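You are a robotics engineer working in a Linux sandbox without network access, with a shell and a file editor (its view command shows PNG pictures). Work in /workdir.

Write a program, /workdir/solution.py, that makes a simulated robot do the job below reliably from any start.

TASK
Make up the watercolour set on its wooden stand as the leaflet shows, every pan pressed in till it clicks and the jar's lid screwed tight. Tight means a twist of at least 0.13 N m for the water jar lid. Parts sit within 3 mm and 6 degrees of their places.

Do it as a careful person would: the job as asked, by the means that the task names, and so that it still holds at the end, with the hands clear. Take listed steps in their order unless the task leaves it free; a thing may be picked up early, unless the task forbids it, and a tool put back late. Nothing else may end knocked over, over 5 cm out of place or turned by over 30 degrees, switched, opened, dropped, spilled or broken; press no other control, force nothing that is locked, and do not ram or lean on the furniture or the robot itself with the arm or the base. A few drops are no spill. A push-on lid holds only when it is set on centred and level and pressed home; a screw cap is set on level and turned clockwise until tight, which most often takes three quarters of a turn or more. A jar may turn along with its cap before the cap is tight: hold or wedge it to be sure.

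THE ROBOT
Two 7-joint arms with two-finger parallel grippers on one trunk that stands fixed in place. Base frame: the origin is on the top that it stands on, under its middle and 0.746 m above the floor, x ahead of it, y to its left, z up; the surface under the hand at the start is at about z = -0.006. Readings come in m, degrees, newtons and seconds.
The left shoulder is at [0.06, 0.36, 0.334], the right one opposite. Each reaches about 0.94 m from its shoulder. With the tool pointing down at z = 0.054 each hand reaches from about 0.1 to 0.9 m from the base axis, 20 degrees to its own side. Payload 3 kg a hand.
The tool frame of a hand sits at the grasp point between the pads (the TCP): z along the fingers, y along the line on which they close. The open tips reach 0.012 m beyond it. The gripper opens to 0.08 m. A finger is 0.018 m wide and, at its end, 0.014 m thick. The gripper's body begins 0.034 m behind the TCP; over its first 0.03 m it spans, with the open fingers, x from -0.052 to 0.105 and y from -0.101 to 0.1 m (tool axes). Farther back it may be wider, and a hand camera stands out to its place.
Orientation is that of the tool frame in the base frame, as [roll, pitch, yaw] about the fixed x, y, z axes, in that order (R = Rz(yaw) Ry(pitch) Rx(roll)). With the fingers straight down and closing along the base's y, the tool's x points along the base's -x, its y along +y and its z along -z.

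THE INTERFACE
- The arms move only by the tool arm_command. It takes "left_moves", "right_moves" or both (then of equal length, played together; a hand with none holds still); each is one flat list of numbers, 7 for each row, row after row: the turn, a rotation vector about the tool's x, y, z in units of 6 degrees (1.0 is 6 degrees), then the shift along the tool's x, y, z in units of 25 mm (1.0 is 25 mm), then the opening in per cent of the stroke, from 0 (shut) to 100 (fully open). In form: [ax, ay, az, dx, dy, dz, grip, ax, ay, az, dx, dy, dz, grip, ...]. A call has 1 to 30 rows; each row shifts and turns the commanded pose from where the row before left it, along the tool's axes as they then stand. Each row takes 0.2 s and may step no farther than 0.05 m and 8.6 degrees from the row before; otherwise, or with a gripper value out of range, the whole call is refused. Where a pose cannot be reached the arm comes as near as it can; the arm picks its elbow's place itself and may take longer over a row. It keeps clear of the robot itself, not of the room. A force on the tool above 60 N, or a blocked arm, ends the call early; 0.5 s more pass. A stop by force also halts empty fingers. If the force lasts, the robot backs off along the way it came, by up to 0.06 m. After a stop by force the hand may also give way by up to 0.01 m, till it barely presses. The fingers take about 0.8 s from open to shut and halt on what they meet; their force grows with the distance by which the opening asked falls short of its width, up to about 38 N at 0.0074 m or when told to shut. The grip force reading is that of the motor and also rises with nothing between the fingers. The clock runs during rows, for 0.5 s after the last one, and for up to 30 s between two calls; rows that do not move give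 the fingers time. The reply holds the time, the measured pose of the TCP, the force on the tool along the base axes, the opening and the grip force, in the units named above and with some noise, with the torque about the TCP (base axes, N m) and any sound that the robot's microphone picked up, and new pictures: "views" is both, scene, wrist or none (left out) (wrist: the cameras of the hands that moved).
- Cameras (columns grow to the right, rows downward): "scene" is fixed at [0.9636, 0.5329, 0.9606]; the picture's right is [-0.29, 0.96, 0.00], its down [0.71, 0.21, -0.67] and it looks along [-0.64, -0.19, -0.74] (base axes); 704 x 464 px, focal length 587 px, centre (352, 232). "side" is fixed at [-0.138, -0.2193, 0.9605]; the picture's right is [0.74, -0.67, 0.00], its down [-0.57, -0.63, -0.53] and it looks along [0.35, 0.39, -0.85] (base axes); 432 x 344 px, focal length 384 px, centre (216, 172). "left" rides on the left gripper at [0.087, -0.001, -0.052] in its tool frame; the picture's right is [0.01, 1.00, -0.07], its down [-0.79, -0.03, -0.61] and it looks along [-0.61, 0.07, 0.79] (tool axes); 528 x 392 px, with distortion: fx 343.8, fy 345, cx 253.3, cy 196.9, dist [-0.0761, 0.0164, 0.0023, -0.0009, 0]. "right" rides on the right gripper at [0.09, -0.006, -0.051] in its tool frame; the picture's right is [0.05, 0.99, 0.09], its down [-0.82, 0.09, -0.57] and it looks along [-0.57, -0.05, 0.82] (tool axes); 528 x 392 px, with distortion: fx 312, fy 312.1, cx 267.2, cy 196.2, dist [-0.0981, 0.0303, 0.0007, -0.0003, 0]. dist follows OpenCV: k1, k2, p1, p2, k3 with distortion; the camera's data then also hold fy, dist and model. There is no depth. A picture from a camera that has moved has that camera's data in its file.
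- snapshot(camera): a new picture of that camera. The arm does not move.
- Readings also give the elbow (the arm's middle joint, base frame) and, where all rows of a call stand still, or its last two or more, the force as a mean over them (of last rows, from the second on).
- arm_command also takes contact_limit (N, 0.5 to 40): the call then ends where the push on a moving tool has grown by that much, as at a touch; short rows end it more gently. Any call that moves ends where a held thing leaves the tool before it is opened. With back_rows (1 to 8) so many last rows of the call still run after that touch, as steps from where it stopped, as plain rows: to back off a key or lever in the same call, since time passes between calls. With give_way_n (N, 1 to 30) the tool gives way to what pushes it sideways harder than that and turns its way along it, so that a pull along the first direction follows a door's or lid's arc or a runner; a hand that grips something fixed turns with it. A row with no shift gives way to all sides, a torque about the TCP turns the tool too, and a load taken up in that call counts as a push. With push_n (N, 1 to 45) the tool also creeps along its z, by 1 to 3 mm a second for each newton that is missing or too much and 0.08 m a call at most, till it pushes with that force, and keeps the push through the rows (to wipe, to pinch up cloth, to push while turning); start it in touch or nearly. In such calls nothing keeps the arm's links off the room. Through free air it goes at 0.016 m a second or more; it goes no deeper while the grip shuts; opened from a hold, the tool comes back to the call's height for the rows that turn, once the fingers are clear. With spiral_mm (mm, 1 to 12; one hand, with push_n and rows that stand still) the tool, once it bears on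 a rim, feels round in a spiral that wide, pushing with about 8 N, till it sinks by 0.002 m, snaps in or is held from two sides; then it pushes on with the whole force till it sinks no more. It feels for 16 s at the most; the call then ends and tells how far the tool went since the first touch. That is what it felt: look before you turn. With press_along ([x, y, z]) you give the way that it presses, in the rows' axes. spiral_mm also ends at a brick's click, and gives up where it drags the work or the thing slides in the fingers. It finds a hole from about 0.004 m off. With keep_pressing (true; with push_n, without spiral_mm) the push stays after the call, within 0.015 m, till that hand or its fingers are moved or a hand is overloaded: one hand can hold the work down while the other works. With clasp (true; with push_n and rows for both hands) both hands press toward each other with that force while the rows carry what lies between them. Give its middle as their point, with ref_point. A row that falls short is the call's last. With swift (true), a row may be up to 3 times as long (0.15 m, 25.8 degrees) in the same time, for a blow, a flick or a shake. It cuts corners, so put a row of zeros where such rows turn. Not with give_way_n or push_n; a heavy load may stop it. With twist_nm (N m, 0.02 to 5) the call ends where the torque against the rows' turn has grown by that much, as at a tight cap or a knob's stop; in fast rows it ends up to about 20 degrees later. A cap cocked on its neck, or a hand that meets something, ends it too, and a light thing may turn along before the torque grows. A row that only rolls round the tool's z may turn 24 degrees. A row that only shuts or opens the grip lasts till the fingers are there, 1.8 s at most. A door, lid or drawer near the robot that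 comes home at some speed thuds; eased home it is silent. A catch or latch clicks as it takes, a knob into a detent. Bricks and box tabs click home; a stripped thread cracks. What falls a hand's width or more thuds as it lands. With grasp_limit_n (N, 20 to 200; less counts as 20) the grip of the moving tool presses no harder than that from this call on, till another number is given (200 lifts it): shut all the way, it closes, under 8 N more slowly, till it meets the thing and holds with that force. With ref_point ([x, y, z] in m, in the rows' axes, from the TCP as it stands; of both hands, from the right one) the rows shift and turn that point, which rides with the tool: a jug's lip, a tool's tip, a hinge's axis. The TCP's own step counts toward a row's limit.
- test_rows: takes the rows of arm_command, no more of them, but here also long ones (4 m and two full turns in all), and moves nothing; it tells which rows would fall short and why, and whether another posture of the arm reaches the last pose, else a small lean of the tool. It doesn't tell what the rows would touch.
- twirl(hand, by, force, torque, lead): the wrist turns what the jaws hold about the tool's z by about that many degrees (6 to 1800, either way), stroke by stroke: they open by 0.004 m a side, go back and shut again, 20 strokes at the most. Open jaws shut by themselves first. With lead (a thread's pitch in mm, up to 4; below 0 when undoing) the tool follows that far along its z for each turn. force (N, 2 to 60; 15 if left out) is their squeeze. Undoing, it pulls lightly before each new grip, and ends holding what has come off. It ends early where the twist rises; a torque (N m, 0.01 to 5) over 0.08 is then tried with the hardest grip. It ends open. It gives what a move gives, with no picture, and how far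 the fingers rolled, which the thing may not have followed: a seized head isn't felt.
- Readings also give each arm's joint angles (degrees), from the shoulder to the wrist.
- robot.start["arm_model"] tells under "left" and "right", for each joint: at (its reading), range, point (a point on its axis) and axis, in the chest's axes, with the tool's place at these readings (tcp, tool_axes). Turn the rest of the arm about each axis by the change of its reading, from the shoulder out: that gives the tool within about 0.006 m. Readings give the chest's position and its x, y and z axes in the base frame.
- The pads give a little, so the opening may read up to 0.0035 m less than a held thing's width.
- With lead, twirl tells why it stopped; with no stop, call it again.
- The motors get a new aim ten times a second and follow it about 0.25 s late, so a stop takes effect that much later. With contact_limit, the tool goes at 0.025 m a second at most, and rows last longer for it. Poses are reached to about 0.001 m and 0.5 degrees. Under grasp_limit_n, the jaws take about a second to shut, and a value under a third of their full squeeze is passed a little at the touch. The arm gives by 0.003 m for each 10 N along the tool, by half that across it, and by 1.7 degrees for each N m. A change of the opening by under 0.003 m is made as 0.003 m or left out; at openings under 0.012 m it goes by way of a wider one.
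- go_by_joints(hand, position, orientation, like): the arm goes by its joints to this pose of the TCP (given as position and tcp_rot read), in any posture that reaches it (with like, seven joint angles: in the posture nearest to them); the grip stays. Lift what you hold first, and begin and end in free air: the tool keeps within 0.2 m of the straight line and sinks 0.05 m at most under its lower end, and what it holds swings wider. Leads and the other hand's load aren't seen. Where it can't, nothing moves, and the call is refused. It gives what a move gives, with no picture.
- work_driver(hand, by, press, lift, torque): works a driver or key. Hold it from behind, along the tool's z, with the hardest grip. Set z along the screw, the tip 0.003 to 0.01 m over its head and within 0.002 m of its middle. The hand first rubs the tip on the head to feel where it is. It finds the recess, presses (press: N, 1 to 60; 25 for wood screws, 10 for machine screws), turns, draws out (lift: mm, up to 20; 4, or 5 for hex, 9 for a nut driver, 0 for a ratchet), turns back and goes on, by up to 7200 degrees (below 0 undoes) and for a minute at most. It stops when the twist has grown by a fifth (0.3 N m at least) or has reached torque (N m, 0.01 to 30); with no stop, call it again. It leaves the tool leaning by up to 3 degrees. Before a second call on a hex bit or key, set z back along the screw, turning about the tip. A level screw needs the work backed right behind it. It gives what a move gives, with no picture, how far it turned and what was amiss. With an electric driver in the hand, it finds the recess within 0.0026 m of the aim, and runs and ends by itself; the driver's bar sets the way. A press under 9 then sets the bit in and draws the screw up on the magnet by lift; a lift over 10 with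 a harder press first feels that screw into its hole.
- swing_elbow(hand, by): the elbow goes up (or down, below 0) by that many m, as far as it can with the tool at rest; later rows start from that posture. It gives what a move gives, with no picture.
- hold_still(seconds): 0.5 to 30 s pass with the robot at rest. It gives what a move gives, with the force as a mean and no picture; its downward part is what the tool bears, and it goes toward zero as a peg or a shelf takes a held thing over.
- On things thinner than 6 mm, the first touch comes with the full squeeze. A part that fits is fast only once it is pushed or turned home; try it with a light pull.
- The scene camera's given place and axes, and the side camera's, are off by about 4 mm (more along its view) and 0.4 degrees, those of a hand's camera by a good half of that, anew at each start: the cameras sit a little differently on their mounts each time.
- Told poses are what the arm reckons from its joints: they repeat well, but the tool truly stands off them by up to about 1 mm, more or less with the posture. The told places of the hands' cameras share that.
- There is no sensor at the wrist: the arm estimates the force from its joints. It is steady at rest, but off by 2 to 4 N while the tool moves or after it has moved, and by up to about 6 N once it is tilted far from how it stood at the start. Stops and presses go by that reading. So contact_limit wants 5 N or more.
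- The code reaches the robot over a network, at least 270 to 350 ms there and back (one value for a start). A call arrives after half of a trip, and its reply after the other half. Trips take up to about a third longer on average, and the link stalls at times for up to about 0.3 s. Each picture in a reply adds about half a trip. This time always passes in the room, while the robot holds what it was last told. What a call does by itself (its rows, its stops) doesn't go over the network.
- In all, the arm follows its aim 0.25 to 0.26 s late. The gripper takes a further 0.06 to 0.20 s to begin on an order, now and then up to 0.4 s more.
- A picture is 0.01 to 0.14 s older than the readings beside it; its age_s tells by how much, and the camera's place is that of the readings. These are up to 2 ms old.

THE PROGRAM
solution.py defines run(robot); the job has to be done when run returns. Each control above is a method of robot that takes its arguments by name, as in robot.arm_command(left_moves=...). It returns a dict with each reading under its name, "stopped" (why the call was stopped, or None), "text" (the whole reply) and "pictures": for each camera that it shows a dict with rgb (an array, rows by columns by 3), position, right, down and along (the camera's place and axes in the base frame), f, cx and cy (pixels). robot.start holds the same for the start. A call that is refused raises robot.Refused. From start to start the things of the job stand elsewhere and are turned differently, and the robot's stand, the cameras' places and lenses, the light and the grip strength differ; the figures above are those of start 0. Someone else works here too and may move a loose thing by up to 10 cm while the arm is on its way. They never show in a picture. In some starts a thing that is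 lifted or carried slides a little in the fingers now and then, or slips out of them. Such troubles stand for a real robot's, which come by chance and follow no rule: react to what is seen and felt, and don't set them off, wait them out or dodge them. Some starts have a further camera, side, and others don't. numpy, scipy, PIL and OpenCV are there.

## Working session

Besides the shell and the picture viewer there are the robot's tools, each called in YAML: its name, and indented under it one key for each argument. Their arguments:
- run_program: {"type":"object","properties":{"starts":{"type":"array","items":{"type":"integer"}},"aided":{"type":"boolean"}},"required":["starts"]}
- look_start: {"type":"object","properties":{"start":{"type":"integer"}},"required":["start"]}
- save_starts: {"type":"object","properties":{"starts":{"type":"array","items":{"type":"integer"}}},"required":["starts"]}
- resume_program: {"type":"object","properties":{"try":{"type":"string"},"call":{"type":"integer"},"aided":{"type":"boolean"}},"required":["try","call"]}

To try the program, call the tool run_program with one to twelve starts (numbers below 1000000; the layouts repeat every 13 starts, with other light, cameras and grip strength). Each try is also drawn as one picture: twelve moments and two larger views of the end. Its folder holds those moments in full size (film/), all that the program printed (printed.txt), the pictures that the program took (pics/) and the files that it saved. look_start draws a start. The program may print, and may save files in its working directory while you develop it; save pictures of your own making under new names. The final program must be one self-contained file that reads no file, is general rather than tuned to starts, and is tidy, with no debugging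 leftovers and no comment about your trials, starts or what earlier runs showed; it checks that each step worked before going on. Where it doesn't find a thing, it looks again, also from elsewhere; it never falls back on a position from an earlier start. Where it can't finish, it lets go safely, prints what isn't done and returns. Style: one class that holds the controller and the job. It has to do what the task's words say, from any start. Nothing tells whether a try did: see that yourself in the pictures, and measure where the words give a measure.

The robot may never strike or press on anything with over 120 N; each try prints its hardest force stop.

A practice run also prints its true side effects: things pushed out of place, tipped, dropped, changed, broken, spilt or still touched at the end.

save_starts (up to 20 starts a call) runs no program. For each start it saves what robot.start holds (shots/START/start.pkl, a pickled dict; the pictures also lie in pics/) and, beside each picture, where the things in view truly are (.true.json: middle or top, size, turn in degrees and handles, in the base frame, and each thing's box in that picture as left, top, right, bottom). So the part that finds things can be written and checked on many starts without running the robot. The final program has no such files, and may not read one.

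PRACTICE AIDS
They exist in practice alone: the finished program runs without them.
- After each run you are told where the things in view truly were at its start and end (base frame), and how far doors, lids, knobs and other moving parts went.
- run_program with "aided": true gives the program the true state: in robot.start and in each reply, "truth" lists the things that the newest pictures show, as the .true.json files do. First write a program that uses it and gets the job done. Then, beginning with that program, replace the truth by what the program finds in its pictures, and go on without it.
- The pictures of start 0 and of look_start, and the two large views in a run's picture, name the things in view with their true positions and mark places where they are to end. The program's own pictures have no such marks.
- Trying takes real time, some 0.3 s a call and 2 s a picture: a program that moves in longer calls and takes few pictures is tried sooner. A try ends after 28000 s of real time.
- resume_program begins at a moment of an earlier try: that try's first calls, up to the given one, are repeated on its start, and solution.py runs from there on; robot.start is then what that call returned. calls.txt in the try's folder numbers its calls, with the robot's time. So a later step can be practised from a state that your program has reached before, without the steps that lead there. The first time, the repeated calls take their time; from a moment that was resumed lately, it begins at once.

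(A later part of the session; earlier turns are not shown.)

```bash
cd /workdir && cat src/50* src/60*
```

```text
# ---------------------------------------------------------------- the job

HOVER = 100.0  # how far from a part the hand begins and ends its work on it
SURVEY = [(280, 430, 0, 25), (400, 200, 0, 5), (230, 70, -40, 20)]  # the left hand's first views: x, y, heading, lean
TALL = 315.0  # how high a thing that has not been seen may stand
LET_GO = 3.5  # how much wider than a part the fingers open beside its neighbours
PRESSES = (26, 40, 52, 55)  # the presses on a pan, in N
SNUG, TIGHT, AMPLE = 0.08, 0.18, 0.25  # twists on the lid, in N m: as it bottoms, the least that will do, and the aim
GIVE = 0.31  # how far the arm gives for each newton
WIGGLES = ((0, 0), (1, 0), (-1, 0), (0, 0.8), (0, -0.8), (2.2, 0), (-2.2, 0), (0, 0))  # where a part feels for its seat
TRIES = 12  # how often a part is worked on at the most
LIKE, SURE = 16.0, 0.5  # the greatest colour misfit and the least edge quality of a part that is recognised


def require(condition, trouble):
    if not condition:
        raise RuntimeError(trouble)


class WatercolourJob:
    """Drives both arms, keeps track of the things on the table and does the job."""

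    def __init__(self, robot):
        self.robot = robot
        self.state = dict(robot.start)
        self.sounds = []
        self.aim = {side: self.tool(side) for side in SIDES}  # the commanded poses, which rows start from
        self.opening = {side: STROKE for side in SIDES}
        self.mount = {side: np.eye(4) for side in SIDES}  # corrections to the hand cameras' told places
        self.cast = {side: np.ones(3) for side in SIDES}  # how each hand camera shows grey
        self.side = 'left'  # the arm at work
        self.stand = self.size = self.table = self.easel = None
        self.home = None  # where the stand was first seen
        self.backdrop = []  # as solids: the leaflet, and the room behind it, where anything may stand
        self.parts = []
        self.supports, self.rails = [], []  # as solids: the tray and the rack, and the rack's rails
        self.bare_spots = []  # where parts have lain, and others can be set down
        self.venture = None  # the hand and the tool pose that it last set out for
        self.balked = []  # the ventures in which something went wrong
        self.work = None  # the tool pose at which the hand is at work, for as long as it is down among the things
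        self.held = self.hold = self.girth = None  # the part in the fingers, its pose in the tool frame and its width

    # ------------------------------------------------------------ controller

    def call(self, control, **arguments):
        try:
            reply = getattr(self.robot, control)(**arguments)
        except self.robot.Refused as refusal:
            raise RuntimeError(f'{control} is refused ({refusal})') from refusal
        self.state.update(reply)
        self.sounds.append(str(reply.get('heard')))
        return reply

    def tool(self, side=None):
        side = side or self.side
        pose = shift(*np.multiply(self.state[side + '_position'], 1000))
        pose[:3, :3] = Rotation.from_euler('xyz', self.state[side + '_tcp_rot'], degrees=True).as_matrix()
        return pose

    def joints(self, side):
        return np.array(self.state[side + '_joint angles'], float)

    def width(self):
        return 1000 * self.state[self.side + '_gripper_width']

    def force(self):
        return np.array(self.state[self.side + '_contact_force'], float)

    def twist(self):
        return self.state[self.side + '_ft_torque'][Z]

    def rows(self, goals, pace):
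        """Rows that lead in straight lines through the goals, pace millimetres each at the most."""
        rows, here = [], self.aim[self.side]
        for goal in goals:
            start, way = here, to_vector(inv(here) @ goal)
            count = int(max(norm(way[:3]) / pace, norm(way[3:]) / 6)) + 1
            for i in range(1, count + 1):
                step = to_vector(inv(here) @ start @ to_pose(way * i / count))
                rows += [*step[3:] / 6, *step[:3] / 25, 100 * self.opening[self.side] / STROKE]
                here = here @ to_pose(step)
        return [float(number) for number in rows]

    def glide(self, *goals, pace=20.0, **options):
        """Moves the tool in straight lines through the goals; with none, it stands still for a row."""
        goals = goals or [self.aim[self.side]]
        rows = self.rows(goals, pace)
        for first in range(0, len(rows), 7 * 30):
            reply = self.call('arm_command', **{self.side + '_moves': rows[first:first + 7 * 30]}, **options)
            if reply['stopped']:
                break
        self.aim[self.side] = self.tool() if reply['stopped'] else goals[-1]
        return reply

    def nudge(self, *goals, **options):
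        """Glides through the goals, making up for how far the tool now stands off its commanded pose."""
        lag = inv(self.tool()) @ self.aim[self.side]
        return self.glide(*(goal @ lag for goal in goals), **options)

    def set_opening(self, opening):
        self.opening[self.side] = min(opening, STROKE)
        self.glide()

    def take_picture(self):
        data = self.glide(views='wrist')['pictures'][self.side]
        return make_picture(data, self.side, self.tool(), self.width(), self.mount[self.side])

    # ------------------------------------------------------------ keeping clear

    def fixtures(self):
        return MAST + FEET['left'] + FEET['right'] + self.backdrop

    def things(self, but=None):
        """The stand, the tray, the rack and the parts as solids."""
        if self.stand is None:
            return []
        solids = [solid(self.stand @ shift(z=-20), (*np.multiply(BOARD, self.size / 2), 20))] + self.supports[:1] + self.rails
        solids += [solid(self.stand @ shift(*np.multiply(rest, self.size)), np.multiply(REST_HALF, self.size)) for rest in RESTS]
        for part in self.parts:
            if part.found and part is not but:
                half = part.kind.half
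                solids.append(solid(part.pose, (0, 0, half[Z]), half[X]) if part.kind.round else solid(part.pose, half))
        return solids

    def tall_things(self, side, other_posture):
        """The mast, the easel and the other arm, which the controller gives a wide berth."""
        other = OTHER[side]
        balls = arm_balls(other, link_frames(other, other_posture))
        arm = [solid(shift(*ball), pad=radius) for ball, radius in zip(balls, ARM_RADII)]
        return MAST + padded(self.backdrop, 4) + padded(FEET[other], 26) + padded(arm, 20)

    def low_things(self, height=55):
        """A layer that holds what lies on the table, and the easel too for as long as that is not found."""
        return [solid(np.eye(4), (3000, 3000, TALL if self.easel is None else self.table + height))]

    def arm_gap(self, side, frames, tall):
        """The least gap between the arm in each posture and the robot or the room."""
        balls = arm_balls(side, frames)
        return np.min([clearance(balls, ARM_RADII, tall), self_clearance(balls) - 8,
                       clearance(balls[..., WRIST_BALLS, :], ARM_RADII[WRIST_BALLS], padded(FEET[side], 10)),
                       clearance(balls[..., LOWER_BALLS, :], ARM_RADII[LOWER_BALLS],
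                                 padded(self.low_things(15) + self.things(), 10))], 0)

    def best_postures(self, side, tracks):
        """For tracks of tool poses (n, k, 4, 4): the cost of each and the posture to begin it in."""
        options = postures(side, tracks)
        options = np.take_along_axis(options, np.argsort(strain(options))[..., :24, None], -2)
        costs = strain(options)
        valid = np.isfinite(costs)
        if valid.any():
            costs[valid] += crowding(self.arm_gap(side, link_frames(side, options[valid]), self.tall_things(side, PARKED)), 0, 38)
        total = costs[:, -1]
        for k in range(tracks.shape[1] - 2, -1, -1):
            steps = np.nan_to_num(np.abs(options[:, k, :, None] - options[:, k + 1, None]).max(-1))
            total = np.maximum(costs[:, k], (total[:, None] + (steps / 45) ** 2).min(-1))
        total = total + 0.2 * costs[:, 0] + np.nan_to_num(np.abs(options[:, 0] - self.joints(side)).max(-1)) / 400
        return total.min(1), options[np.arange(len(total)), 0, total.argmin(1)]

    def hand_points(self):
        """Points on the working hand and on what it holds, in the tool frame."""
        points = gripper_points(self.width())
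        if self.held:
            points = np.vstack([points, apply(self.hold, box_corners(-self.held.kind.half, self.held.kind.half))])
        return points

    def gaps(self, joints, tall):
        """For postures of the working arm: the gaps of the hand to the table's things and to the rest, and of the arm."""
        frames = link_frames(self.side, joints)
        points = apply(frames[-1], self.hand_points())
        return np.array([clearance(points, 0, self.low_things()), clearance(points, 0, tall + FEET[self.side]),
                         self.arm_gap(self.side, frames, tall)])

    def way_is_clear(self, start, end, tall):
        """Whether turning all joints evenly from one posture to the other keeps clear of everything."""
        share = np.linspace(0, 1, int(np.abs(end - start).max() / 3) + 3)[:, None]
        joints = start + share * (end - start)
        path = link_frames(self.side, joints)[-1][:, :3, 3]
        if (norm(path - path[0] - share * (path[-1] - path[0]), axis=1).max() > 180
                or path[:, Z].min() < min(path[0, Z], path[-1, Z]) - 35):
            return False
        return all(gaps.min() >= min(22, gaps[0] - 2, gaps[-1] - 2) for gaps in self.gaps(joints, tall))

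    def route(self, goal, refused):
        """Postures that lead to the goal by clear joint moves, leaving out the refused moves."""
        side = self.side
        start, tall = self.joints(side), self.tall_things(side, self.joints(OTHER[side]))
        nodes = [(swing, lean, 0, bend, 0, 180 - lean - bend, roll) for swing in range(-105, 141, 35)
                 for lean, bend in ((-55, 140), (-30, 130), (5, 100)) for roll in (-160, -50, 60)]
        for share in (0, 0.5, 1):
            near = start + share * (goal - start)
            pose = link_frames(side, near)[-1]
            aside = [shift(z=lift) @ pose for lift in (50, 120, 220, 330)] + [backed(pose, 90)]
            aside += [shift(x, y, 50) @ pose for x, y in ((-90, 0), (90, 0), (0, -90), (0, 90))]
            for options in postures(side, aside):
                costs = strain(options) + np.nan_to_num(np.abs(options - near).max(-1)) / 30
                if np.isfinite(costs.min()):
                    nodes.append(options[costs.argmin()])
        nodes = np.vstack([start, goal, np.array(nodes)[self.gaps(nodes, tall).min(0) > 25]])
        lengths = np.abs(nodes[:, None] - nodes).max(-1) + 60
        for end in refused:
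            lengths[0, np.abs(nodes - end).max(-1) < 3] = 0
        clear = set()
        while True:
            before = dijkstra(lengths, indices=0, return_predecessors=True)[1]
            require(before[1] >= 0, 'the arm has no clear way')
            chain = [1]
            while chain[0] != 0:
                chain.insert(0, before[chain[0]])
            for a, b in zip(chain, chain[1:]):
                if (a, b) not in clear and not self.way_is_clear(nodes[a], nodes[b], tall):
                    lengths[a, b] = lengths[b, a] = 0
                    break
                clear.add((a, b))
            else:
                return nodes[chain[1:]]

    def travel(self, goal):
        """Takes the arm to a posture through free air."""
        refused = []
        for _ in range(10):
            for stop in self.route(goal, refused):
                pose = link_frames(self.side, stop)[-1]
                angles = Rotation.from_matrix(pose[:3, :3]).as_euler('xyz', degrees=True)
                try:
                    reply = self.call('go_by_joints', hand=self.side, position=(pose[:3, 3] / 1000).tolist(),
                                      orientation=angles.tolist(), like=stop.tolist())
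                except RuntimeError:
                    refused.append(stop)
                    break
                self.aim[self.side], refused = self.tool() if reply['stopped'] else pose, []
                require(not reply['stopped'], 'the arm was stopped on its way')
            else:
                return
        raise RuntimeError('the arm refuses the way')

    def use(self, side):
        """Makes this arm the one at work; the other one goes out of its way."""
        if side != self.side:
            self.travel(PARKED)
            self.side = side

    # ------------------------------------------------------------ looking

    def view(self, target, distance, sides=SIDES, headings=range(0, 360, 30), leans=(12, 0, 28, -15, 45, 65)):
        """A picture of the target from the handiest pose with a free line of sight, or None; earlier leans are preferred."""
        poses = np.array([viewing(target, distance, heading, lean) for lean in leans for heading in headings])
        around = target + spots((-25, 0, 25), (-25, 0, 25), 15)
        costs = np.repeat(0.4 * np.arange(len(leans)), len(headings))
        costs += [20 * hidden(around, (pose @ LENS)[:3, 3], self.fixtures()).mean() for pose in poses]
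        costs += crowding(clearance(apply(poses, gripper_points(STROKE)), 0, self.fixtures() + self.low_things()), 15, 40)
        options = []
        for side in sides:
            efforts, starts = self.best_postures(side, poses[:, None])
            options += [(cost + 1.5 * (side != self.side), side, start) for cost, start in zip(costs + efforts, starts) if cost < 20]
        for _, side, posture in sorted(options, key=lambda option: option[0])[:4]:
            try:
                self.use(side)
                self.travel(posture)
            except RuntimeError:
                continue
            self.opening[side] = STROKE
            return self.take_picture()
        log('NO VIEW', target, distance, len(options))  #D
        return None

    def survey(self):
        """Raises both hands and takes pictures of the table from high above."""
        for self.side in SIDES:
            self.glide(shift(z=max(400 - self.tool()[Z, 3], 0)) @ self.tool(), pace=40)
        self.use('left')
        pictures = [self.view(np.array([x, y * sign, 0]), 460 / np.cos(np.radians(32 - lean)), [side], [heading * sign], [lean])
                    for side, sign in SIDES.items() for x, y, heading, lean in SURVEY]
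        return [picture for picture in pictures if picture]

    def look_around(self, middle, distance):
        """Yields pictures of the table, first of the middle and then ever farther from it."""
        middle, places = middle * [1, 1, 0], spots(range(100, 501, 200), range(-540, 541, 180), 0)
        if self.backdrop:
            places = apply(self.home, spots(range(-480, 601, 180), (-230, -30, 170), -self.home[Z, 3]))
< truncated lines 280-345 >
...d[Z, 3] = self.feel_stand()
            self.calibrate(pictures, 0.1, 0.001)

    def track_stand(self, pictures, height_spread=0.4):
        """Brings the stand's pose, and that of the parts on it, up to date with pictures; the first has the wider view."""
        edges, spread, solids = moved(scaling(self.size), STAND_EDGES), (3, 3, height_spread, 0, 0, 1), self.things()[1:]
        fit = fit_pose(pictures, edges, self.stand, spread, solids)
        log('  stand', fit.quality, fit.count, fit.values)  #D
        if fit.quality < SURE:
            angles = heading_of(self.stand) + np.arange(-45, 46, 1.5)
            peaks = scan(pictures[0], edges[::2], shift(*self.stand[:3, 3]), (140, 140), 2, angles, 4)
            fit = max([fit] + [fit_pose(pictures, edges, pose, spread) for _, pose in peaks], key=lambda fit: fit.quality * fit.count)
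            log('  STAND AGAIN', fit.quality, fit.count, to_vector(inv(self.stand) @ fit.pose))  #D
        for part in self.parts:
            if self.on_stand(part.pose):
                part.pose = fit.pose @ inv(self.stand) @ part.pose
        self.stand = fit.pose

    def on_stand(self, pose):
        return all(np.abs((inv(self.stand) @ pose)[:2, 3]) < np.multiply(BOARD, self.size / 2))

    def colours(self, picture, points, solids=()):
        return colours_at(picture, points, solids) / self.cast[picture.side]

    def read_leaflet(self):
        """Lists the parts in the order of the leaflet's steps, each with the seat that its plan gives it."""
        plan = self.easel @ PLAN
        wells = PAN_WELLS[0] + PAN_WELLS[1]
        for distance, swing in ((240, 0), (240, 25), (240, -25), (310, 0)):
            headings = heading_of(self.easel, Y) + swing + np.array([0, -12, 12])
            picture = self.view(plan[:3, 3], distance, SIDES, headings, (-10, -20, 0, 10))
            if not picture:
                continue
            fit = fit_pose([picture], PLAN_EDGES, plan, (8, 8, 5, 1, 1, 1))
            pans, pan_misfit = self.read_colours(picture, fit.pose, wells, spots((-4, 0, 4), (-9, 0, 9), 0), PRINTED)
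            sticks, stick_misfit = self.read_colours(picture, fit.pose, NOTCHES, spots(range(-40, 41, 8), [0], 0), STICKS)
            log('leaflet', fit.quality, fit.values, pans, pan_misfit, sticks, stick_misfit)  #D
            if fit.quality > SURE and max(pan_misfit, stick_misfit) < LIKE:
                break
        else:
            raise RuntimeError('the leaflet cannot be read')

        def add(step, model, colour, place, floor=-WELL_DEPTH):
            kinds = [resized(kind, self.size) for kind in [model] + FALLEN if kind.name == model.name]
            seat = shift(*np.multiply(place, self.size), floor * self.size + kinds[0].half[Z])
            likely = self.stand @ (shift(-320) if model.name == 'pan' else shift(290, -100))
            self.parts.append(Record(name=f'{colour} {model.name}', step=step, model=model, kinds=kinds, kind=kinds[0],
                                     colour=colour, seat=seat, pose=likely, found=False, seated=False, bedded=False,
                                     cocked=False, fast=model.name not in ('pan', 'lid'), tries=0, mirages=[]))

        for index in PAN_ORDER:
            add(index // 6, PALE_PAN if pans[index] in ('white', 'pink') else PAN, pans[index], wells[index])
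        add(2, ERASER, 'pale pink', ERASER_WELL)
        for well in DISH_WELLS:
            add(2, DISH, 'white', well)
        add(2, JAR, 'light blue', JAR_WELL)
        for colour, notch in zip(sticks, NOTCHES):
            add(3, STICKS[colour], colour, notch, NOTCH_FLOOR)
        add(3, LID, 'black', JAR_WELL, LID_FLOOR)

    def read_colours(self, picture, plan, places, patch, names):
        """Which of the colours the plan shows at each of the places, and the worst misfit."""
        costs = []
        for place in places:
            beside = spots(patch[:, X], np.multiply((-1, 1), patch[:, Y].max() + 13), 0)
            paint, wood = (self.colours(picture, apply(plan @ shift(*place), points)) for points in (patch, beside))
            light = np.median(np.append(wood.mean(1), 100)) / 100
            costs.append([min(misfit(paint / max(light, 0.05), PRINTED[name], 1, 0.2), 1e3) for name in names])
        rows, columns = linear_sum_assignment(costs)
        return [list(names)[column] for column in columns], np.array(costs)[rows, columns].max()

    def misfits(self, parts, kind, picture, pose, solids):
        """How unlike each of the parts' paint the picture is at that pose, going by the light on the floor around it."""
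        ring = rectangle(shift(z=-kind.half[Z]), *2 * kind.half[:2] + 24, 8)[:, POINT]
        light = max(np.median(np.append(self.colours(picture, apply(pose, ring)).max(1), 130)) / 130, 0.2) ** 0.7
        paint = self.colours(picture, apply(pose, kind.paint), solids)
        return np.array([misfit(paint, COLOURS[kind.colour or part.colour], light, 0.35) for part in parts])

    def strays(self, kind, picture):
        """Yields poses at which the picture shows something like the kind, lying on whatever is beneath it."""
        eye, ground = picture.eye[:3, 3], self.things() + self.supports
        floors = self.table + np.arange(34, -0.1, -0.5)
        known = [part.pose[:3, 3] + part.kind.half * UP - eye for part in self.parts if part.found and part.kind.name == kind.name]
        for pose in sightings(picture, kind, self.table + 14, 60 if kind.name == 'pan' else 15):
            ray = pose[:3, 3] + kind.half * UP - eye
            feet = eye + np.outer((floors + 2 * kind.half[Z] - eye[Z]) / ray[Z], ray) - 2 * kind.half * UP
            pose[:3, 3] = feet[np.argmax(np.r_[distances(feet[:-1], ground).min(1) <= 0, True])] + kind.half * UP
            if all(norm(np.cross(ray, top)) / norm(ray) > (13 if kind.fallen else 7) for top in known):
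                yield pose

    def oddness(self, part, pose):
        """The cost of supposing a lost part far from where it was lost, on another part or at the robot's feet."""
        way = norm(pose[:2, 3] - part.pose[:2, 3])
        on_other = any(overlap(other.kind, other.pose, pose) for other in self.parts if other.found)
        at_feet = distances(pose[:3, 3] * [1, 1, 0], PLATES + self.fixtures()).min() < 8
        return np.interp(way, (15, 40, 120, 320), (-3, 0, 0, 5)) + 3 * on_other + 5 * at_feet + tilt_of(pose) / 10

    def leads(self, parts, pictures, anywhere):
        """What may be one of the parts, which are of one model: fits to the pictures with a cost for each part.

        They are looked for upright on the floor that they start on or, with anywhere, lying anyhow on anything.
        """
        picture, upright, fixtures = pictures[0], parts[0].kinds[0], self.fixtures()
        eye, solids = picture.eye[:3, 3], fixtures + self.things()
        if anywhere:
            guesses = [(upright, self.stand @ part.seat) for part in parts]
            guesses += [(kind, pose) for kind in parts[0].kinds for pose in self.strays(kind, picture)]
        else:
            count = 3 * sum(part.kind.name == upright.name for part in self.parts) + 8
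            guesses = [(upright, pose) for pose in sightings(picture, upright, self.table + upright.floor, count)]
        found = []
        for kind, pose in guesses:
            if distances(pose[:3, 3], solids).min() < -4 or self.misfits(parts, kind, picture, pose, ()).min() > 3 * LIKE:
                continue
            near = norm(pose[:3, 3] - eye) < 360
            if near or kind.long:
                fit = locate([picture], kind, pose, solids, 10 * anywhere)
            else:
                fit = fit_pose([picture], kind.contour, pose, (3, 3, 2, 0, 0, 4), solids)
            fit.pose[:3, 3] = eye + (fit.pose[:3, 3] - eye) * (pose[Z, 3] - eye[Z]) / (fit.pose[Z, 3] - eye[Z])
            if fit.quality > SURE and len(pictures) > 1:
                fit = locate(pictures, kind, fit.pose, solids, 10)
            if fit.quality > SURE and fit.shown > 0.45:
                fit.kind, fit.near, misfits = kind, near, self.misfits(parts, kind, picture, fit.pose, fixtures)
                doubt = 25 * (1 - fit.quality) + 10 * (1 - fit.shown) + 3 * kind.fallen + anywhere * self.oddness(parts[0], fit.pose)
                doubt += 3 * sum(norm(place - fit.pose[:2, 3]) < 10 for place in parts[0].mirages)
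                fit.costs = np.where(misfits < LIKE, misfits + doubt, np.inf)
                found += [fit] * bool(np.isfinite(fit.costs).any())
        return found

    def close_ups(self, target, distance, twice):
        """Pictures of the target; a second one is from another side."""
        first = self.view(target, distance)
        second = first and twice and self.view(target, distance, SIDES, heading_of(first.tool) + np.arange(-120, 121, 30))
        return [picture for picture in (first, second) if picture]

    def follow_up(self, parts, pictures, limit, anywhere):
        """Takes close looks at what the pictures suggest, and shares out what costs under the limit among the parts."""
        def straying(fit):
            """The cost of lying away from the other pans, which all start on one tray."""
            pans = seen + [part for part in self.parts if part.found and part.kind.name == 'pan']
            way = norm(fit.pose[:2, 3] - np.median([pan.pose[:2, 3] for pan in pans], 0))
            return np.clip(way / 10 - 18, 0, 12) if kind.name == 'pan' and not self.supports else 0

        kind = parts[0].kinds[0]
        leads = sorted((lead for picture in pictures for lead in self.leads(parts, [picture], anywhere)),
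                       key=lambda lead: lead.costs.min())
        seen, chosen, best = [], {}, np.full(len(parts), limit)
        for _ in range(6):
            leads = [lead for lead in leads if (lead.costs < best - 2).any()]
            if not leads:
                break
            first = target = leads[0].pose[:3, 3]
            places = np.array([lead.pose[:3, 3] for lead in leads[:2 * len(parts) - 1]])
            for _ in range(2):
                target = places[norm(places - target, axis=1) < 130].mean(0)
            close = self.close_ups(target, 205 + 4 * len(parts) + kind.half[X] / 2, anywhere)
            leads = [lead for lead in leads if norm(lead.pose[:3, 3] - first) > 15]
            for new in self.leads(parts, close, anywhere) if close else []:
                if new.near and all(new.costs.min() < old.costs.min() for old in seen if overlap(kind, old.pose, new.pose)):
                    seen = [old for old in seen if not overlap(kind, old.pose, new.pose)] + [new]
            costs = np.minimum([fit.costs + straying(fit) for fit in seen] + [np.full(len(parts), limit)] * len(parts), 100).T
            best = costs[linear_sum_assignment(costs)]
            chosen = {i: seen[k] for i, k in zip(*linear_sum_assignment(costs)) if k < len(seen)}
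            settled = [fit.pose for fit in seen if fit.shown > 0.9 and fit.costs.min() < 10]
            leads = [lead for lead in leads if not any(overlap(kind, pose, lead.pose) for pose in settled)]
        for i, fit in chosen.items():
            parts[i].kind, parts[i].pose, parts[i].found = fit.kind, fit.pose, True
            log('found', parts[i].name, fit.pose[:3, 3], round(heading_of(fit.pose)), 'q', fit.quality, fit.shown, 'cost', fit.costs[i], np.sort(fit.costs)[:2], 'FALLEN' * fit.kind.fallen, fit.kind.half, tilt_of(fit.pose))  #D

    def search(self, parts, pictures):
        """Finds parts of one model in the pictures or, failing that, in more and more of them."""
        def missing():
            return [part for part in parts if not part.found]

        for limit in (14.0, 22.0):
            if missing():
                self.follow_up(missing(), pictures, limit, False)
        more, pictures = self.look_around(min(parts, key=lambda part: part.found).pose[:3, 3], 300), list(pictures)
        for count, limit in ((5, 11.0), (100, 14.0), (0, 16.0)):
            if missing():
                self.follow_up(missing(), pictures, limit, True)
            some = islice(more, count)
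            while missing() and (picture := next(some, None)):
                pictures.append(picture)
                self.follow_up(missing(), [picture], limit, True)
        for part in missing():
            part.tries, part.mirages = part.tries + TRIES // 2, []
            raise RuntimeError(f'the {part.name} is not to be seen')

    def support_of(self, parts, margin):
        """The frame in the middle of the top of what the parts lie on, and that as a solid."""
        middle = np.median([part.pose[:3, 3] for part in parts], 0)
        poses = sorted((part.pose for part in parts), key=lambda pose: norm(pose[:3, 3] - middle))
        frame = shift(*poses[0][:2, 3], self.table + parts[0].kind.floor) @ turn(Z, heading_of(poses[0]))
        places = apply(inv(frame), [pose[:3, 3] for pose in poses])[:, :2]
        places = places[norm(places, axis=1) < 160]
        frame = frame @ shift(*(places.min(0) + places.max(0)) / 2)
        return frame, solid(frame @ shift(z=-20), (*np.ptp(places, axis=0) / 2 + margin, 20))

    def fence_off(self):
        """Notes the leaflet and all that lies behind it as out of bounds."""
        size, self.home = norm(self.easel[:3, X]), self.stand.copy()
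        rear = (inv(self.home) @ self.easel)[Y, 3] + EASEL_DEPTH
        self.backdrop = [solid(self.easel @ SHEET @ scaling(1 / size) @ shift(z=-40), (*np.multiply(SHEET_SIZE, size / 2) + 4, 40)),
                         solid(self.home @ shift(y=rear + 1000), (2000, 1000, TALL))]

    def take_stock(self):
        """Finds the stand, the leaflet and all the parts."""
        pictures = self.survey()
        self.stand, self.size = self.discover(find_stand, pictures, 'stand')
        self.calibrate(pictures, 5, 0.02)
        self.easel = self.discover(lambda some: find_easel(some, self.stand, self.table), pictures, 'leaflet')
        self.fence_off()
        log('easel', (inv(self.stand) @ self.easel)[:3, 3], heading_of(inv(self.stand) @ self.easel), norm(self.easel[:3, X]))  #D
        for side in (self.side, OTHER[self.side]):
            self.measure_stand(side)
        self.read_leaflet()
        for picture in pictures:
            picture.eye = picture.told @ self.mount[picture.side]
        for model in (PENCIL, WASH_BRUSH, ROUND_BRUSH, JAR, DISH, ERASER, LID, PAN, PALE_PAN):
            self.search([part for part in self.parts if part.model is model], pictures)
        tray, tray_solid = self.support_of([part for part in self.parts if part.kind.name == 'pan'], (35, 35))
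        rack, rack_solid = self.support_of([part for part in self.parts if part.kind.long], (55, 20))
        self.supports = [tray_solid, rack_solid]
        self.rails = [solid(rack @ shift(x * self.size, z=-15), (5, 65, 20)) for x in (-50, 50)]
        self.bare_spots = [np.r_[part.pose[:2, 3], self.table] for part in self.parts if not part.kind.floor] + [tray[:3, 3]]
```

```bash
cd /workdir && cat src/70*
```

```text
    # ------------------------------------------------------------ planning

    def efforts(self, side, tools, openings, part=None):
        """The cost of bringing the fingers to each of the tool poses, and the posture to hover in before it."""
        tracks = np.stack([backed(tools, way) for way in (HOVER, 60, 20, 0)], 1)
        costs = 5 * (1 + tools[:, Z, Z])
        things, fixtures = self.things(part) + PLATES, self.fixtures() + padded(FEET['left'] + FEET['right'], 10)
        for i, (track, opening) in enumerate(zip(tracks, openings)):
            points = gripper_points(opening)
            margins, camera, points = 4 * (points[:, Z] < -30), points[:, X] > 70, apply(track, points)
            costs[i] += crowding((points[..., Z] - margins).min() - self.table, -2, 0)
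            costs[i] += crowding((distances(points, things) - margins[:, None]).min((0, 1)), -1, 5).sum()
            costs[i] += crowding(min(distances(points, fixtures).min(), (distances(points, BERTHS).min(2) + 11 * camera).min()), 2, 20)
            costs[i] += sum(6 / (1 + (norm(to_vector(inv(pose) @ track[-1])) / 12) ** 2) for hand, pose in self.balked if hand == side)
        starts, clear = np.zeros((len(tools), 7)), np.isfinite(costs)
        if clear.any():
            more, starts[clear] = self.best_postures(side, tracks[clear][:, [0, 2, 3]])
            costs[clear] += more
        return costs, starts

    def hover_over(self, places, leans, opening, part=None, sides=SIDES):
        """Takes a hand over the first of the places that its fingertips are to pass, and returns its tool pose there."""
        tools = np.array([tips_at(0, heading, lean, over=(-8 * np.sign(lean), 0, 11))
                          for lean in leans for heading in range(0, 360, 30 // len(places))])
        options = []
        for side in sides:
            costs, starts = zip(*(self.efforts(side, place @ tools, [opening] * len(tools), part) for place in places))
            costs = np.max(costs, 0) + np.nan_to_num(np.abs(starts[-1] - starts[0]).max(1)) / 100 + 1.5 * (side != self.side)
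            options += [(cost, side, tool, start) for cost, tool, start in zip(costs, places[0] @ tools, starts[0])]
        cost, side, tool, start = min(options, key=lambda option: option[0])
        require(np.isfinite(cost), 'no hand gets there')
        self.head_for(side, start, tool)
        self.opening[side] = opening
        return tool

    def head_for(self, side, posture, tool):
        """Takes an arm to the posture in which it hovers before the tool pose."""
        self.venture = side, tool
        self.use(side)
        self.travel(posture)

    def grips_at(self, part, spot=None):
        """The ways to hold the part at a spot, or else in its seat, with their costs."""
        kind, found = part.kind, []
        for hold in kind.holds:
            pose = shift(z=hold.short) @ self.stand @ part.seat if spot is None else spot
            grips = np.array([tips_at(hold.tips * self.size - kind.half[Z], *angles, hold.roll) for angles in hold.turns])
            widths = np.array([hold.width * self.size if hold.width else 2 * kind.half[X if heading % 180 else Y]
                               for heading, _ in hold.turns])
            for side in SIDES:
                costs, starts = self.efforts(side, pose @ grips, widths + LET_GO, part)
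                found += [Record(cost=cost + hold.cost, side=side, hold=hold, heading=heading, lean=lean, grip=grip, width=width,
                                 posture=start, spot=spot) for (heading, lean), grip, width, cost, start
                          in zip(hold.turns, grips, widths, costs, starts) if np.isfinite(cost)]
        return found

    def best_move(self, kind, takes, puts):
        """The cheapest pair of a grip to take a part with and one to put it down with that are the same hold on it."""
        moves = [Record(cost=take.cost + put.cost + 0.7 * (take.side != self.side), take=take, put=put)
                 for take in takes for put in puts if take.lean == put.lean and take.side == put.side
                 and take.hold.tips == put.hold.tips and (take.heading - put.heading) % kind.symmetry == 0]
        return min(moves, key=lambda move: move.cost, default=Record(cost=np.inf))

    def waysides(self, part, tipped=0):
        """Yields poses in which the part can be set down on a bare spot, tipped toward its base by that angle."""
        half, others = part.kind.half, self.things(part) + self.fixtures()
        for spot in [(self.stand @ shift(65 * self.size, 25 * self.size))[:3, 3]] + self.bare_spots:
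            for heading in SQUARELY if part.kind.fallen else [0]:
                pose = shift(*spot) @ turn(Z, heading_of(self.stand) + heading)
                if distances(apply(pose, footprint(part.kind)) + (0, 0, 7), others).min() > 5:
                    pose = pose @ turn(Y, -tipped)
                    yield shift(z=np.abs(pose[Z, :3]) @ half) @ pose

    def ways_out(self, part):
        """Yields the clear slides that take a part to where a hand can grip it, short ones and those along its axes first."""
        shape, others = apply(part.pose, footprint(part.kind)), self.things(part) + self.fixtures() + PLATES
        room = min(distances(shape, others).min() - 4, 1)
        for length in (20, 40, 70, 120, 190, 260, 340, 420):
            angles = sorted(np.linspace(0, 360, 4 * (length // 12 + 2), False), key=lambda angle: -abs(angle % 90 - 45))
            for way in length * turn(Z, heading_of(part.pose) + angles)[:, :3, X]:
                end = shift(*way) @ part.pose
                if (distances(shape + np.linspace(0, way, length // 5)[:, None], others).min() > room
                        and self.on_stand(end) == self.on_stand(part.pose)
                        and any(take.cost < 8 for take in self.grips_at(part, end))):
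                    yield way

    def rakings(self, part):
        """Yields the fingertips' way, where they touch down and how far they then lift: behind a stick, or on a part's top."""
        middle, rise = part.pose[:3, 3], np.abs(part.pose[Z, :3]) @ part.kind.half * np.array(UP)
        shape = apply(turn_of(part.pose), footprint(part.kind)) * [1, 1, 0]
        for way in self.ways_out(part):
            ahead = way / norm(way)
            across = np.cross(UP, ahead)
            rear = shape[np.argmin(shape @ ahead + 2 * np.abs(shape @ across))]
            touches = [(way + 18 * ahead, rear - 19 * ahead - rise + (0, 0, 2), 2.5)] * part.kind.long + [(way, rise, -2.5)]
            for travel, touch, lift in touches:
                yield from ((travel, middle + touch + aside * across, lift) for aside in (0, 6, -6))

    def plan(self, part, takes):
        """The next move for a part: onto its base if it has fallen, else to its seat; or to a spot on the way to that."""
        kind = part.kind
        if kind.fallen:
            puts = [put for pose in islice(self.waysides(part, 70), 12) for put in self.grips_at(part, pose)]
        else:
            puts = self.grips_at(part)
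        require(puts, f'no hand gets at the place of the {part.name}')
        best = self.best_move(kind, takes, puts)
        for pose in self.waysides(part):
            if best.cost > 4 + min(take.cost for take in takes) + min(put.cost for put in puts):
                there = self.grips_at(part, pose)
                move = self.best_move(kind, takes, there)
                move.cost += self.best_move(kind, there, puts).cost + 2
                best = min(best, move, key=lambda option: option.cost)
        require(np.isfinite(best.cost), f'no hand can bring the {part.name} to its place')
        log('PLAN', part.name, best.take.side, best.take.heading, best.put.heading, 'lean', best.take.lean, 'tips', round(best.take.hold.tips, 1), best.take.hold.roll, 'cost', best.take.cost, best.put.cost, None if best.put.spot is None else best.put.spot[:3, 3], best.take.posture.round(), best.put.posture.round())  #D
        return best
```

```bash
cd /workdir && cat src/80*
```

```text
    # ------------------------------------------------------------ handling

    def offset(self, part):
        """The part's pose as seen from its seat."""
        return inv(self.stand @ part.seat) @ part.pose

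    def sits(self, part):
        """Whether the part lies in its seat, fast or not."""
        kind, off = part.kind, self.offset(part)
        aside, rise = norm(off[:2, 3]), off[Z, 3] + np.abs(off[Z, :2]) @ kind.half[:2] / 2
        twist = (heading_of(off) + kind.symmetry / 2) % kind.symmetry - kind.symmetry / 2
        if kind.fallen or part.cocked or tilt_of(off) > 8 or (abs(twist) > 4 and not kind.round):
            return False
        if kind.name == 'lid':
            return aside < 3.5 and -LID_TRAVEL - 3 < rise < 3
        return aside < (5 if part.bedded and not kind.long else 2.2) and -4 < rise < 2 + CLICK_DEPTH * (kind.name == 'pan')

    def lose(self, part):
        """Has the part looked for anew, with some doubt about the place that it was thought to be in."""
        part.found = part.seated = part.bedded = False
        part.mirages.append(part.pose[:2, 3])

    def inspect(self, part, pictures):
        """Brings a part's pose up to date with a picture from above it and maybe a closer one, and checks its seat."""
        kind = part.kind
        if self.on_stand(part.pose):
            self.track_stand(pictures)
        solids = self.things(part) + self.fixtures()
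        fit = locate(pictures, kind, part.pose, solids, 0 if kind.long else 6 * (len(pictures) > 1 or tilt_of(part.pose) > 4))
        last = fit_pose(pictures[-1:], kind.edges, fit.pose, (0.3, 0.3, 0, 0, 0, 0), solids)
        unlike = min(self.misfits([part], kind, picture, fit.pose, solids)[0] for picture in pictures)
        log('  track', part.name, 'q', fit.quality, last.quality, 'shown', fit.shown, 'col', unlike, fit.values, fit.pose[:3, 3])  #D
        if not (last.quality > 0.7 * SURE and fit.shown > 0.25 and unlike < LIKE):
            self.lose(part)
            raise RuntimeError(f'the {part.name} is no longer there')
        part.pose = fit.pose
        part.seated = self.sits(part)
        if self.on_stand(part.pose) and len(pictures) > 1: log('  SEAT', part.name, part.seated, to_vector(self.offset(part)))  #D

    def arrive(self, *goals, **options):
        self.nudge(*goals, **options)
        require(norm(to_vector(inv(self.tool()) @ goals[-1])) < 3.5, 'the hand does not get there')

    def withdraw(self):
        """Draws the hand back from its work, going on where a slip stops it."""
        for _ in range(3 * (self.work is not None)):
            ways = (20, HOVER) if self.tool()[Z, 3] < self.work[Z, 3] + 20 else (HOVER,)
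            if not self.glide(*(backed(self.work, way) for way in ways))['stopped']:
                break
        self.work = None

    def check_held(self):
        require(abs(self.width() - self.girth) < 3, f'the {self.held.name} slipped out of the grip')

    def take(self, part, move):
        """Looks at the part from close by and, unless it turns out to be in its seat, grips it and lifts it."""
        grip, width = move.take.grip, move.take.width
        self.head_for(move.take.side, move.take.posture, part.pose @ grip)
        self.opening[self.side] = min(width + 14, STROKE)
        pictures = [self.take_picture()]
        self.inspect(part, pictures)
        self.work = part.pose @ grip
        self.arrive(backed(self.work, 20))
        self.inspect(part, pictures + [self.take_picture()])
        self.work = part.pose @ grip
        if not part.seated:
            others = self.things(part) + self.fixtures()
            for slack in (14, 8, LET_GO):
                self.opening[self.side] = min(width + slack, STROKE)
                if distances(apply(backed(self.work, 2), gripper_points(width + slack)), others).min() > 1:
                    break
            self.arrive(self.work, pace=4, contact_limit=9)
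            self.set_opening(0)
            require(-5 < self.width() - width < 2, f'the {part.name} is not squarely in the fingers')
            hold = inv(self.tool()) @ part.pose
            pitch = to_vector(hold @ grip)[4]  # the shut fingers have squared the part up in all other respects
            self.hold = shift(*hold[:3, 3] * [1, 0, 1]) @ turn(Y, pitch) @ inv(turn_of(move.put.grip))
            self.held, self.girth = part, self.width()
            part.pose, part.bedded, part.cocked = self.tool() @ self.hold, False, False
            log('  gripped', self.width() - width, to_vector(hold @ grip), part.name, to_vector(self.hold))  #D
        self.withdraw()

    def put(self, grip, spot):
        """Carries what is held to a spot, or else to its seat, lined up by sight; lowers it until it bears and lets go."""
        part = self.held

        def goal():
            return (self.stand @ part.seat if spot is None else spot) @ inv(self.hold)

        self.check_held()
        self.head_for(self.side, grip.posture, goal())
        pictures = []
        for ways in ((HOVER, 20), ()):
            self.check_held()
            if spot is None:
                pictures.append(self.take_picture())
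                self.track_stand(pictures)
            self.work = goal()
            if ways:
                self.arrive(*(backed(self.work, way) for way in ways))
        leeway = 3.2 if part.kind.name == 'pan' else 2.2
        for aside in WIGGLES:
            aim = shift(*apply(turn(Z, heading_of(self.work, Y) - 90), [(*aside, 0)])[0]) @ self.work
            self.nudge(backed(aim, 8), pace=4, contact_limit=7)
            self.nudge(backed(aim, 7), backed(aim, -1.5), pace=1.2, contact_limit=7)
            self.check_held()
            log('  INSERT', part.name, aside, self.tool()[:3, 3] - self.work[:3, 3], self.force())  #D
            part.bedded = spot is None and self.tool()[Z, 3] - self.work[Z, 3] < leeway
            if spot is not None or self.tool()[Z, 3] - self.work[Z, 3] < leeway + grip.hold.short:
                break
        self.let_go()

    def let_go(self):
        """Eases off and opens the fingers just clear of what they hold."""
        self.held.pose = self.work @ self.hold
        self.aim[self.side] = shift(z=self.tool()[Z, 3] - self.aim[self.side][Z, 3]) @ self.aim[self.side]
        self.set_opening(self.width() + LET_GO + 1)
        self.held = None

    def heard_click(self):
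        return any('snap' in sound or 'click' in sound for sound in self.sounds)

    def leave(self, part):
        """Draws the hand back from a part, and inspects that on the way unless it has clicked home or been tipped over."""
        self.glide(backed(self.work, 20), pace=8)
        if part.kind.name == 'pan' and self.sits(part) and self.heard_click():
            part.seated = part.fast = True
        elif tilt_of(part.pose) > 45:
            part.found = False
        else:
            self.opening[self.side] = min(self.opening[self.side] + 24, STROKE)
            close = self.take_picture()
            self.withdraw()
            self.inspect(part, [self.take_picture(), close])
        self.withdraw()

    def press(self, part):
        """Presses a pan home with the shut fingers, harder and harder until it clicks."""
        self.work = self.hover_over([self.stand @ part.seat @ shift(z=part.kind.half[Z] + CLICK_DEPTH)], LEANS, 0, part)
        self.arrive(backed(self.work, 20), backed(self.work, 5))
        self.nudge(backed(self.work, 3), backed(self.work, -3), pace=2)
        for force in PRESSES:
            if not self.heard_click():
                aside, deeper = 0.4 * GIVE * self.force()[:2], GIVE * (force - abs(self.force()[Z]))
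                self.glide(shift(*aside, -deeper) @ self.aim[self.side], pace=2)
        log('  PRESSED', part.name, self.heard_click(), self.force(), self.tool()[:3, 3] - self.work[:3, 3], 180 - tilt_of(self.work))  #D
        self.glide(backed(self.work, 2), pace=5)
        self.leave(part)
        require(part.fast, f'the {part.name} does not click')

    def nip_up(self):
        """Turns the lid on in small steps; it is tight once the twist has twice risen, and fallen as the fingers let go."""
        opening, idle, proofs = self.opening[self.side], self.twist(), 0
        for step in turn(Z, np.arange(0.4, 30, 0.4)):
            if self.opening[self.side]:
                self.set_opening(0)
            self.glide(self.work @ step)
            loaded = self.twist()
            if loaded - idle > AMPLE:
                self.set_opening(opening)
                log('NIP', heading_of(step), idle, loaded, self.twist())  #D
                idle = self.twist()
                proofs += loaded - idle > TIGHT
                if proofs == 2:
                    break
        self.set_opening(opening)
        self.glide(self.work)
        return proofs == 2

    def tighten(self, part):
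        """Screws the lid down on the jar, which its square well keeps from turning."""
        kind, travel = part.kind, LID_TRAVEL * self.size
        sunk = np.clip(-self.offset(part)[Z, 3], 0, travel)
        place = self.stand @ part.seat @ shift(z=-kind.half[Z] / 3 - sunk)
        self.work = self.hover_over(place @ turn(Z, (0, -35, -75)), [0], 2 * kind.half[X] + 14, part)
        top = shift(z=sunk) @ self.work
        self.arrive(backed(self.work, 20))
        self.arrive(self.work, pace=4, contact_limit=9)
        for _ in range(40):
            stroke, torque = (60, TIGHT) if sunk < travel - 1 else (25, SNUG)
            reply = self.call('twirl', hand=self.side, by=stroke, force=20, torque=torque, lead=LID_PITCH)
            sunk += LID_PITCH * reply.get('fingers rolled', 0) / 360
            self.aim[self.side], self.work = self.tool(), shift(z=-min(sunk, travel)) @ top
            self.glide(self.work)
            tight = (bool(reply['stopped']) or sunk > travel + 1.5) and self.nip_up()
            if tight or sunk > travel + LID_PITCH:
                break
        log('TWIRL', tight, sunk, travel)  #D
        self.leave(part)
        part.fast = tight and part.seated and max(sunk, -self.offset(part)[Z, 3]) > 0.6 * travel
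        if not part.fast:
            part.cocked, part.seated = True, False
            raise RuntimeError(f'the {part.name} does not screw down')

    def rake(self, part):
        """Slides a part out of a tight corner with the shut fingers."""
        for way, touch, lift in islice(self.rakings(part), 12):
            with suppress(RuntimeError):
                self.work = self.hover_over([shift(*touch + share * way) for share in (0, 0.5, 1)], LEANS[:7], 0, part)
                break
        require(self.work is not None, f'no hand gets at the {part.name}')
        self.arrive(backed(self.work, 20))
        self.nudge(backed(self.work, -6), pace=1.2, contact_limit=6)
        start = backed(self.tool(), lift)
        self.glide(start, shift(*way) @ start, pace=4, contact_limit=8 if lift > 0 else 22)
        self.work = self.tool()
        log('RAKED', part.name, way, self.work[:3, 3] - start[:3, 3], lift, start[Z, 3] - touch[Z])  #D
        part.pose, part.found = shift(*self.work[:2, 3] - start[:2, 3]) @ part.pose, False
        self.withdraw()

    def recover(self, move):
        """Gets the hand free and clear after a mishap; what it still holds goes back to where it came from."""
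        self.glide()
        if self.held and self.width() > 4 and move:
            with suppress(RuntimeError):
                self.withdraw()
                self.girth = self.width()
                self.put(move.take, self.held.pose)
            self.glide()
        if self.held and self.width() > 4:
            self.nudge(shift(z=self.table - self.tool()[Z, 3]) @ self.tool(), pace=4, contact_limit=7)
            self.work, self.held.found = self.tool(), False
            self.let_go()
        elif self.held:
            self.held.pose, self.held.found, self.held = self.tool(), False, None
        elif self.opening[self.side] == 0 and self.width() > 4:
            self.set_opening(self.width() + LET_GO + 1)
        self.withdraw()

    # ------------------------------------------------------------ the order of work

    def attempt(self, part):
        """Finds a lost part, or else moves it once and makes it fast if it is then in its seat."""
        move = self.venture = None
        self.sounds.clear()
        dump(self)  #D
        try:
            if not part.found:
                self.search([part], [])
                return
            part.tries += 1
            if not part.seated:
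                takes = self.grips_at(part, part.pose)
                if not takes:
                    self.rake(part)
                    return
                move = self.plan(part, takes)
                self.take(part, move)
            if self.held:
                self.put(move.put, move.put.spot)
                self.leave(part)
            if part.seated and not part.fast:
                (self.press if part.kind.name == 'pan' else self.tighten)(part)
        except RuntimeError as trouble:
            log('TROUBLE', trouble)  #D
            print(f'Setback: {trouble}.')
            if self.venture:
                self.balked.append(self.venture)
            self.recover(move)
            if not self.venture or part.tries % 3 == 0:
                self.lose(part)
            if part.kind.round:
                part.pose = part.pose @ turn(Z, 7)  # offers the grips between those that were weighed

    def finish(self, parts):
        """Works at the parts until all are fast in their seats: first lost ones, then those on the stand, awkward ones last."""
        while left := [part for part in parts if not (part.seated and part.fast)]:
            part = min(left, key=lambda part: (part.tries >= TRIES, part.found, not self.on_stand(part.pose), part.tries // 3))
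            require(part.tries < TRIES, f'the {part.name} cannot be fitted')
            self.attempt(part)

    def look_over(self, parts):
        """Has those of the parts inspected again that lay loose in their seats and now seem to have moved."""
        covered = ('pan', 'jar') if any(part.kind.name == 'lid' for part in parts) else ('pan',)
        for long in (False, True):
            group = [part for part in parts if part.kind.name not in covered and part.kind.long == long]
            if group and (picture := self.view(np.mean([part.pose[:3, 3] for part in group], 0), 220)):
                self.track_stand([picture])
                for part in group:
                    fit = fit_pose([picture], part.kind.edges, part.pose, (3, 3, 0, 0, 0, 3), self.things(part) + self.fixtures())
                    part.seated = fit.quality > SURE and norm(fit.values[:2]) < 2.5
                    log('  OVER', part.name, part.seated, fit.quality, fit.values)  #D

    def run(self):
        try:
            self.take_stock()
            for step in sorted({part.step for part in self.parts}):
                due = [part for part in self.parts if part.step <= step]
                self.finish(due)
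                self.look_over(due)
                self.finish(due)
            print('The watercolour set is made up.')
        except Exception as trouble:
            log(traceback.format_exc())  #D
            left = [part.name for part in self.parts if not (part.seated and part.fast)]
            print(f'Stopped, because {trouble}. Not done: {", ".join(left) or "the whole set"}.')
        with suppress(RuntimeError):
            self.recover(None)
            self.travel(PARKED)
        dump(self)  #D


def run(robot):
    WatercolourJob(robot).run()
```

```bash
cd /workdir && sed -n 35,110p src/60*
```

```text
        """Yields pictures of the table, first of the middle and then ever farther from it."""
        middle, places = middle * [1, 1, 0], spots(range(100, 501, 200), range(-540, 541, 180), 0)
        if self.backdrop:
            places = apply(self.home, spots(range(-480, 601, 180), (-230, -30, 170), -self.home[Z, 3]))
        for target in [middle, *sorted(places, key=lambda place: norm(place - middle))]:
            picture = self.view(target, distance)
            if picture:
                yield picture

    def discover(self, finder, pictures, name):
        """What the finder makes of the pictures, with more of them taken for as long as it finds nothing."""
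        more = self.look_around(np.array([350.0, 0, 0]), 520)
        while (found := finder(pictures[-8:])) is None:
            new = list(islice(more, 3))
            require(new, f'the {name} is not to be seen')
            pictures += new
        return found

    def calibrate(self, pictures, height_spread, size_spread):
        """Fits the stand's pose and size together with how the hand cameras sit, and finds their colour casts."""
        def mount(values, side):
            return self.mount[side] @ to_pose(values[7:13] if side == 'left' else values[13:19])

        def place(values, picture):
            arm_error = shift(*values[19:].reshape(-1, 3)[[other is picture for other in pictures]][0])
            eye = arm_error @ picture.told @ mount(values, picture.side)
            return moved(inv(eye) @ self.stand @ to_pose(values) @ scaling(self.size + values[6]), STAND_EDGES)

        spread = [5, 5, height_spread, 0, 0, 2, size_spread] + [2, 2, 4, 0.25, 0.25, 0.25] * 2 + [0.4] * 3 * len(pictures)
        fit = fit_edges(pictures, place, spread, (8, 4, 3, 2), self.things()[1:])
        require(fit.quality > SURE, 'the stand cannot be measured')
        self.stand, self.size = self.stand @ to_pose(fit.values), self.size + fit.values[6]
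        self.table = self.stand[Z, 3] - BOARD_HEIGHT * self.size
        self.mount = {side: mount(fit.values, side) for side in SIDES}
        for picture in pictures:
            picture.eye = picture.told @ self.mount[picture.side]
        bare = apply(self.stand, rectangle(shift(z=-BOARD_HEIGHT), *np.add(BOARD, 70), 10)[:, POINT])
        for side in SIDES:
            greys = np.vstack([np.ones((0, 3))] + [colours_at(p, bare) + 1 for p in pictures if p.side == side])
            if len(greys):
                self.cast[side] = np.median(greys / greys.mean(1, keepdims=True), 0) / TABLE_TINT
        log('calib', fit.quality, self.stand[:3, 3], heading_of(self.stand), str(round(self.size, 4)), np.abs(fit.values[19:]).max(), *[to_vector(m) for m in self.mount.values()], *self.cast.values())  #D

    def feel_stand(self):
        """The height of the stand's top, felt with the shut fingers on a bare spot."""
        try:
            self.work = self.hover_over([self.stand @ shift(45, 25)], [0], 0, sides=[self.side])
        except RuntimeError:
            return self.stand[Z, 3]
        self.glide(backed(self.work, 7))
        self.glide(backed(self.work, -7), pace=1, contact_limit=6)
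        height = apply(self.tool(), gripper_points(0))[:, Z].min()
        log('felt', height, self.stand[Z, 3])  #D
        self.withdraw()
        return height if abs(height - self.stand[Z, 3]) < 6 else self.stand[Z, 3]

    def measure_stand(self, side):
        """Calibrates a hand's camera on the stand from close by."""
        pictures = []
        outward = heading_of(shift(*self.stand[:3, 3] - SHOULDER[:3, 3] * [1, -SIDES[side], 1]), 3)
        for x, distance, swing, lean in ((0, 260, 0, 25), (-50, 190, 80, 0), (50, 190, -80, 0)):
            headings = outward + swing + np.array([0, -20, 20])
            picture = self.view((self.stand @ shift(x, -25))[:3, 3], distance, [side], headings, (lean, 12, 35, 50))
            if picture:
                before = self.stand
                self.track_stand([picture], 3)
                pictures = pictures * bool(norm(to_vector(inv(before) @ self.stand)) < 10) + [picture]
        if pictures:
            self.calibrate(pictures, 3, 0.005)
            self.stand[Z, 3] = self.feel_stand()
            self.calibrate(pictures, 0.1, 0.001)

    def track_stand(self, pictures, height_spread=0.4):
        """Brings the stand's pose, and that of the parts on it, up to date with pictures; the first has the wider view."""
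        edges, spread, solids = moved(scaling(self.size), STAND_EDGES), (3, 3, height_spread, 0, 0, 1), self.things()[1:]
        fit = fit_pose(pictures, edges, self.stand, spread, solids)
```

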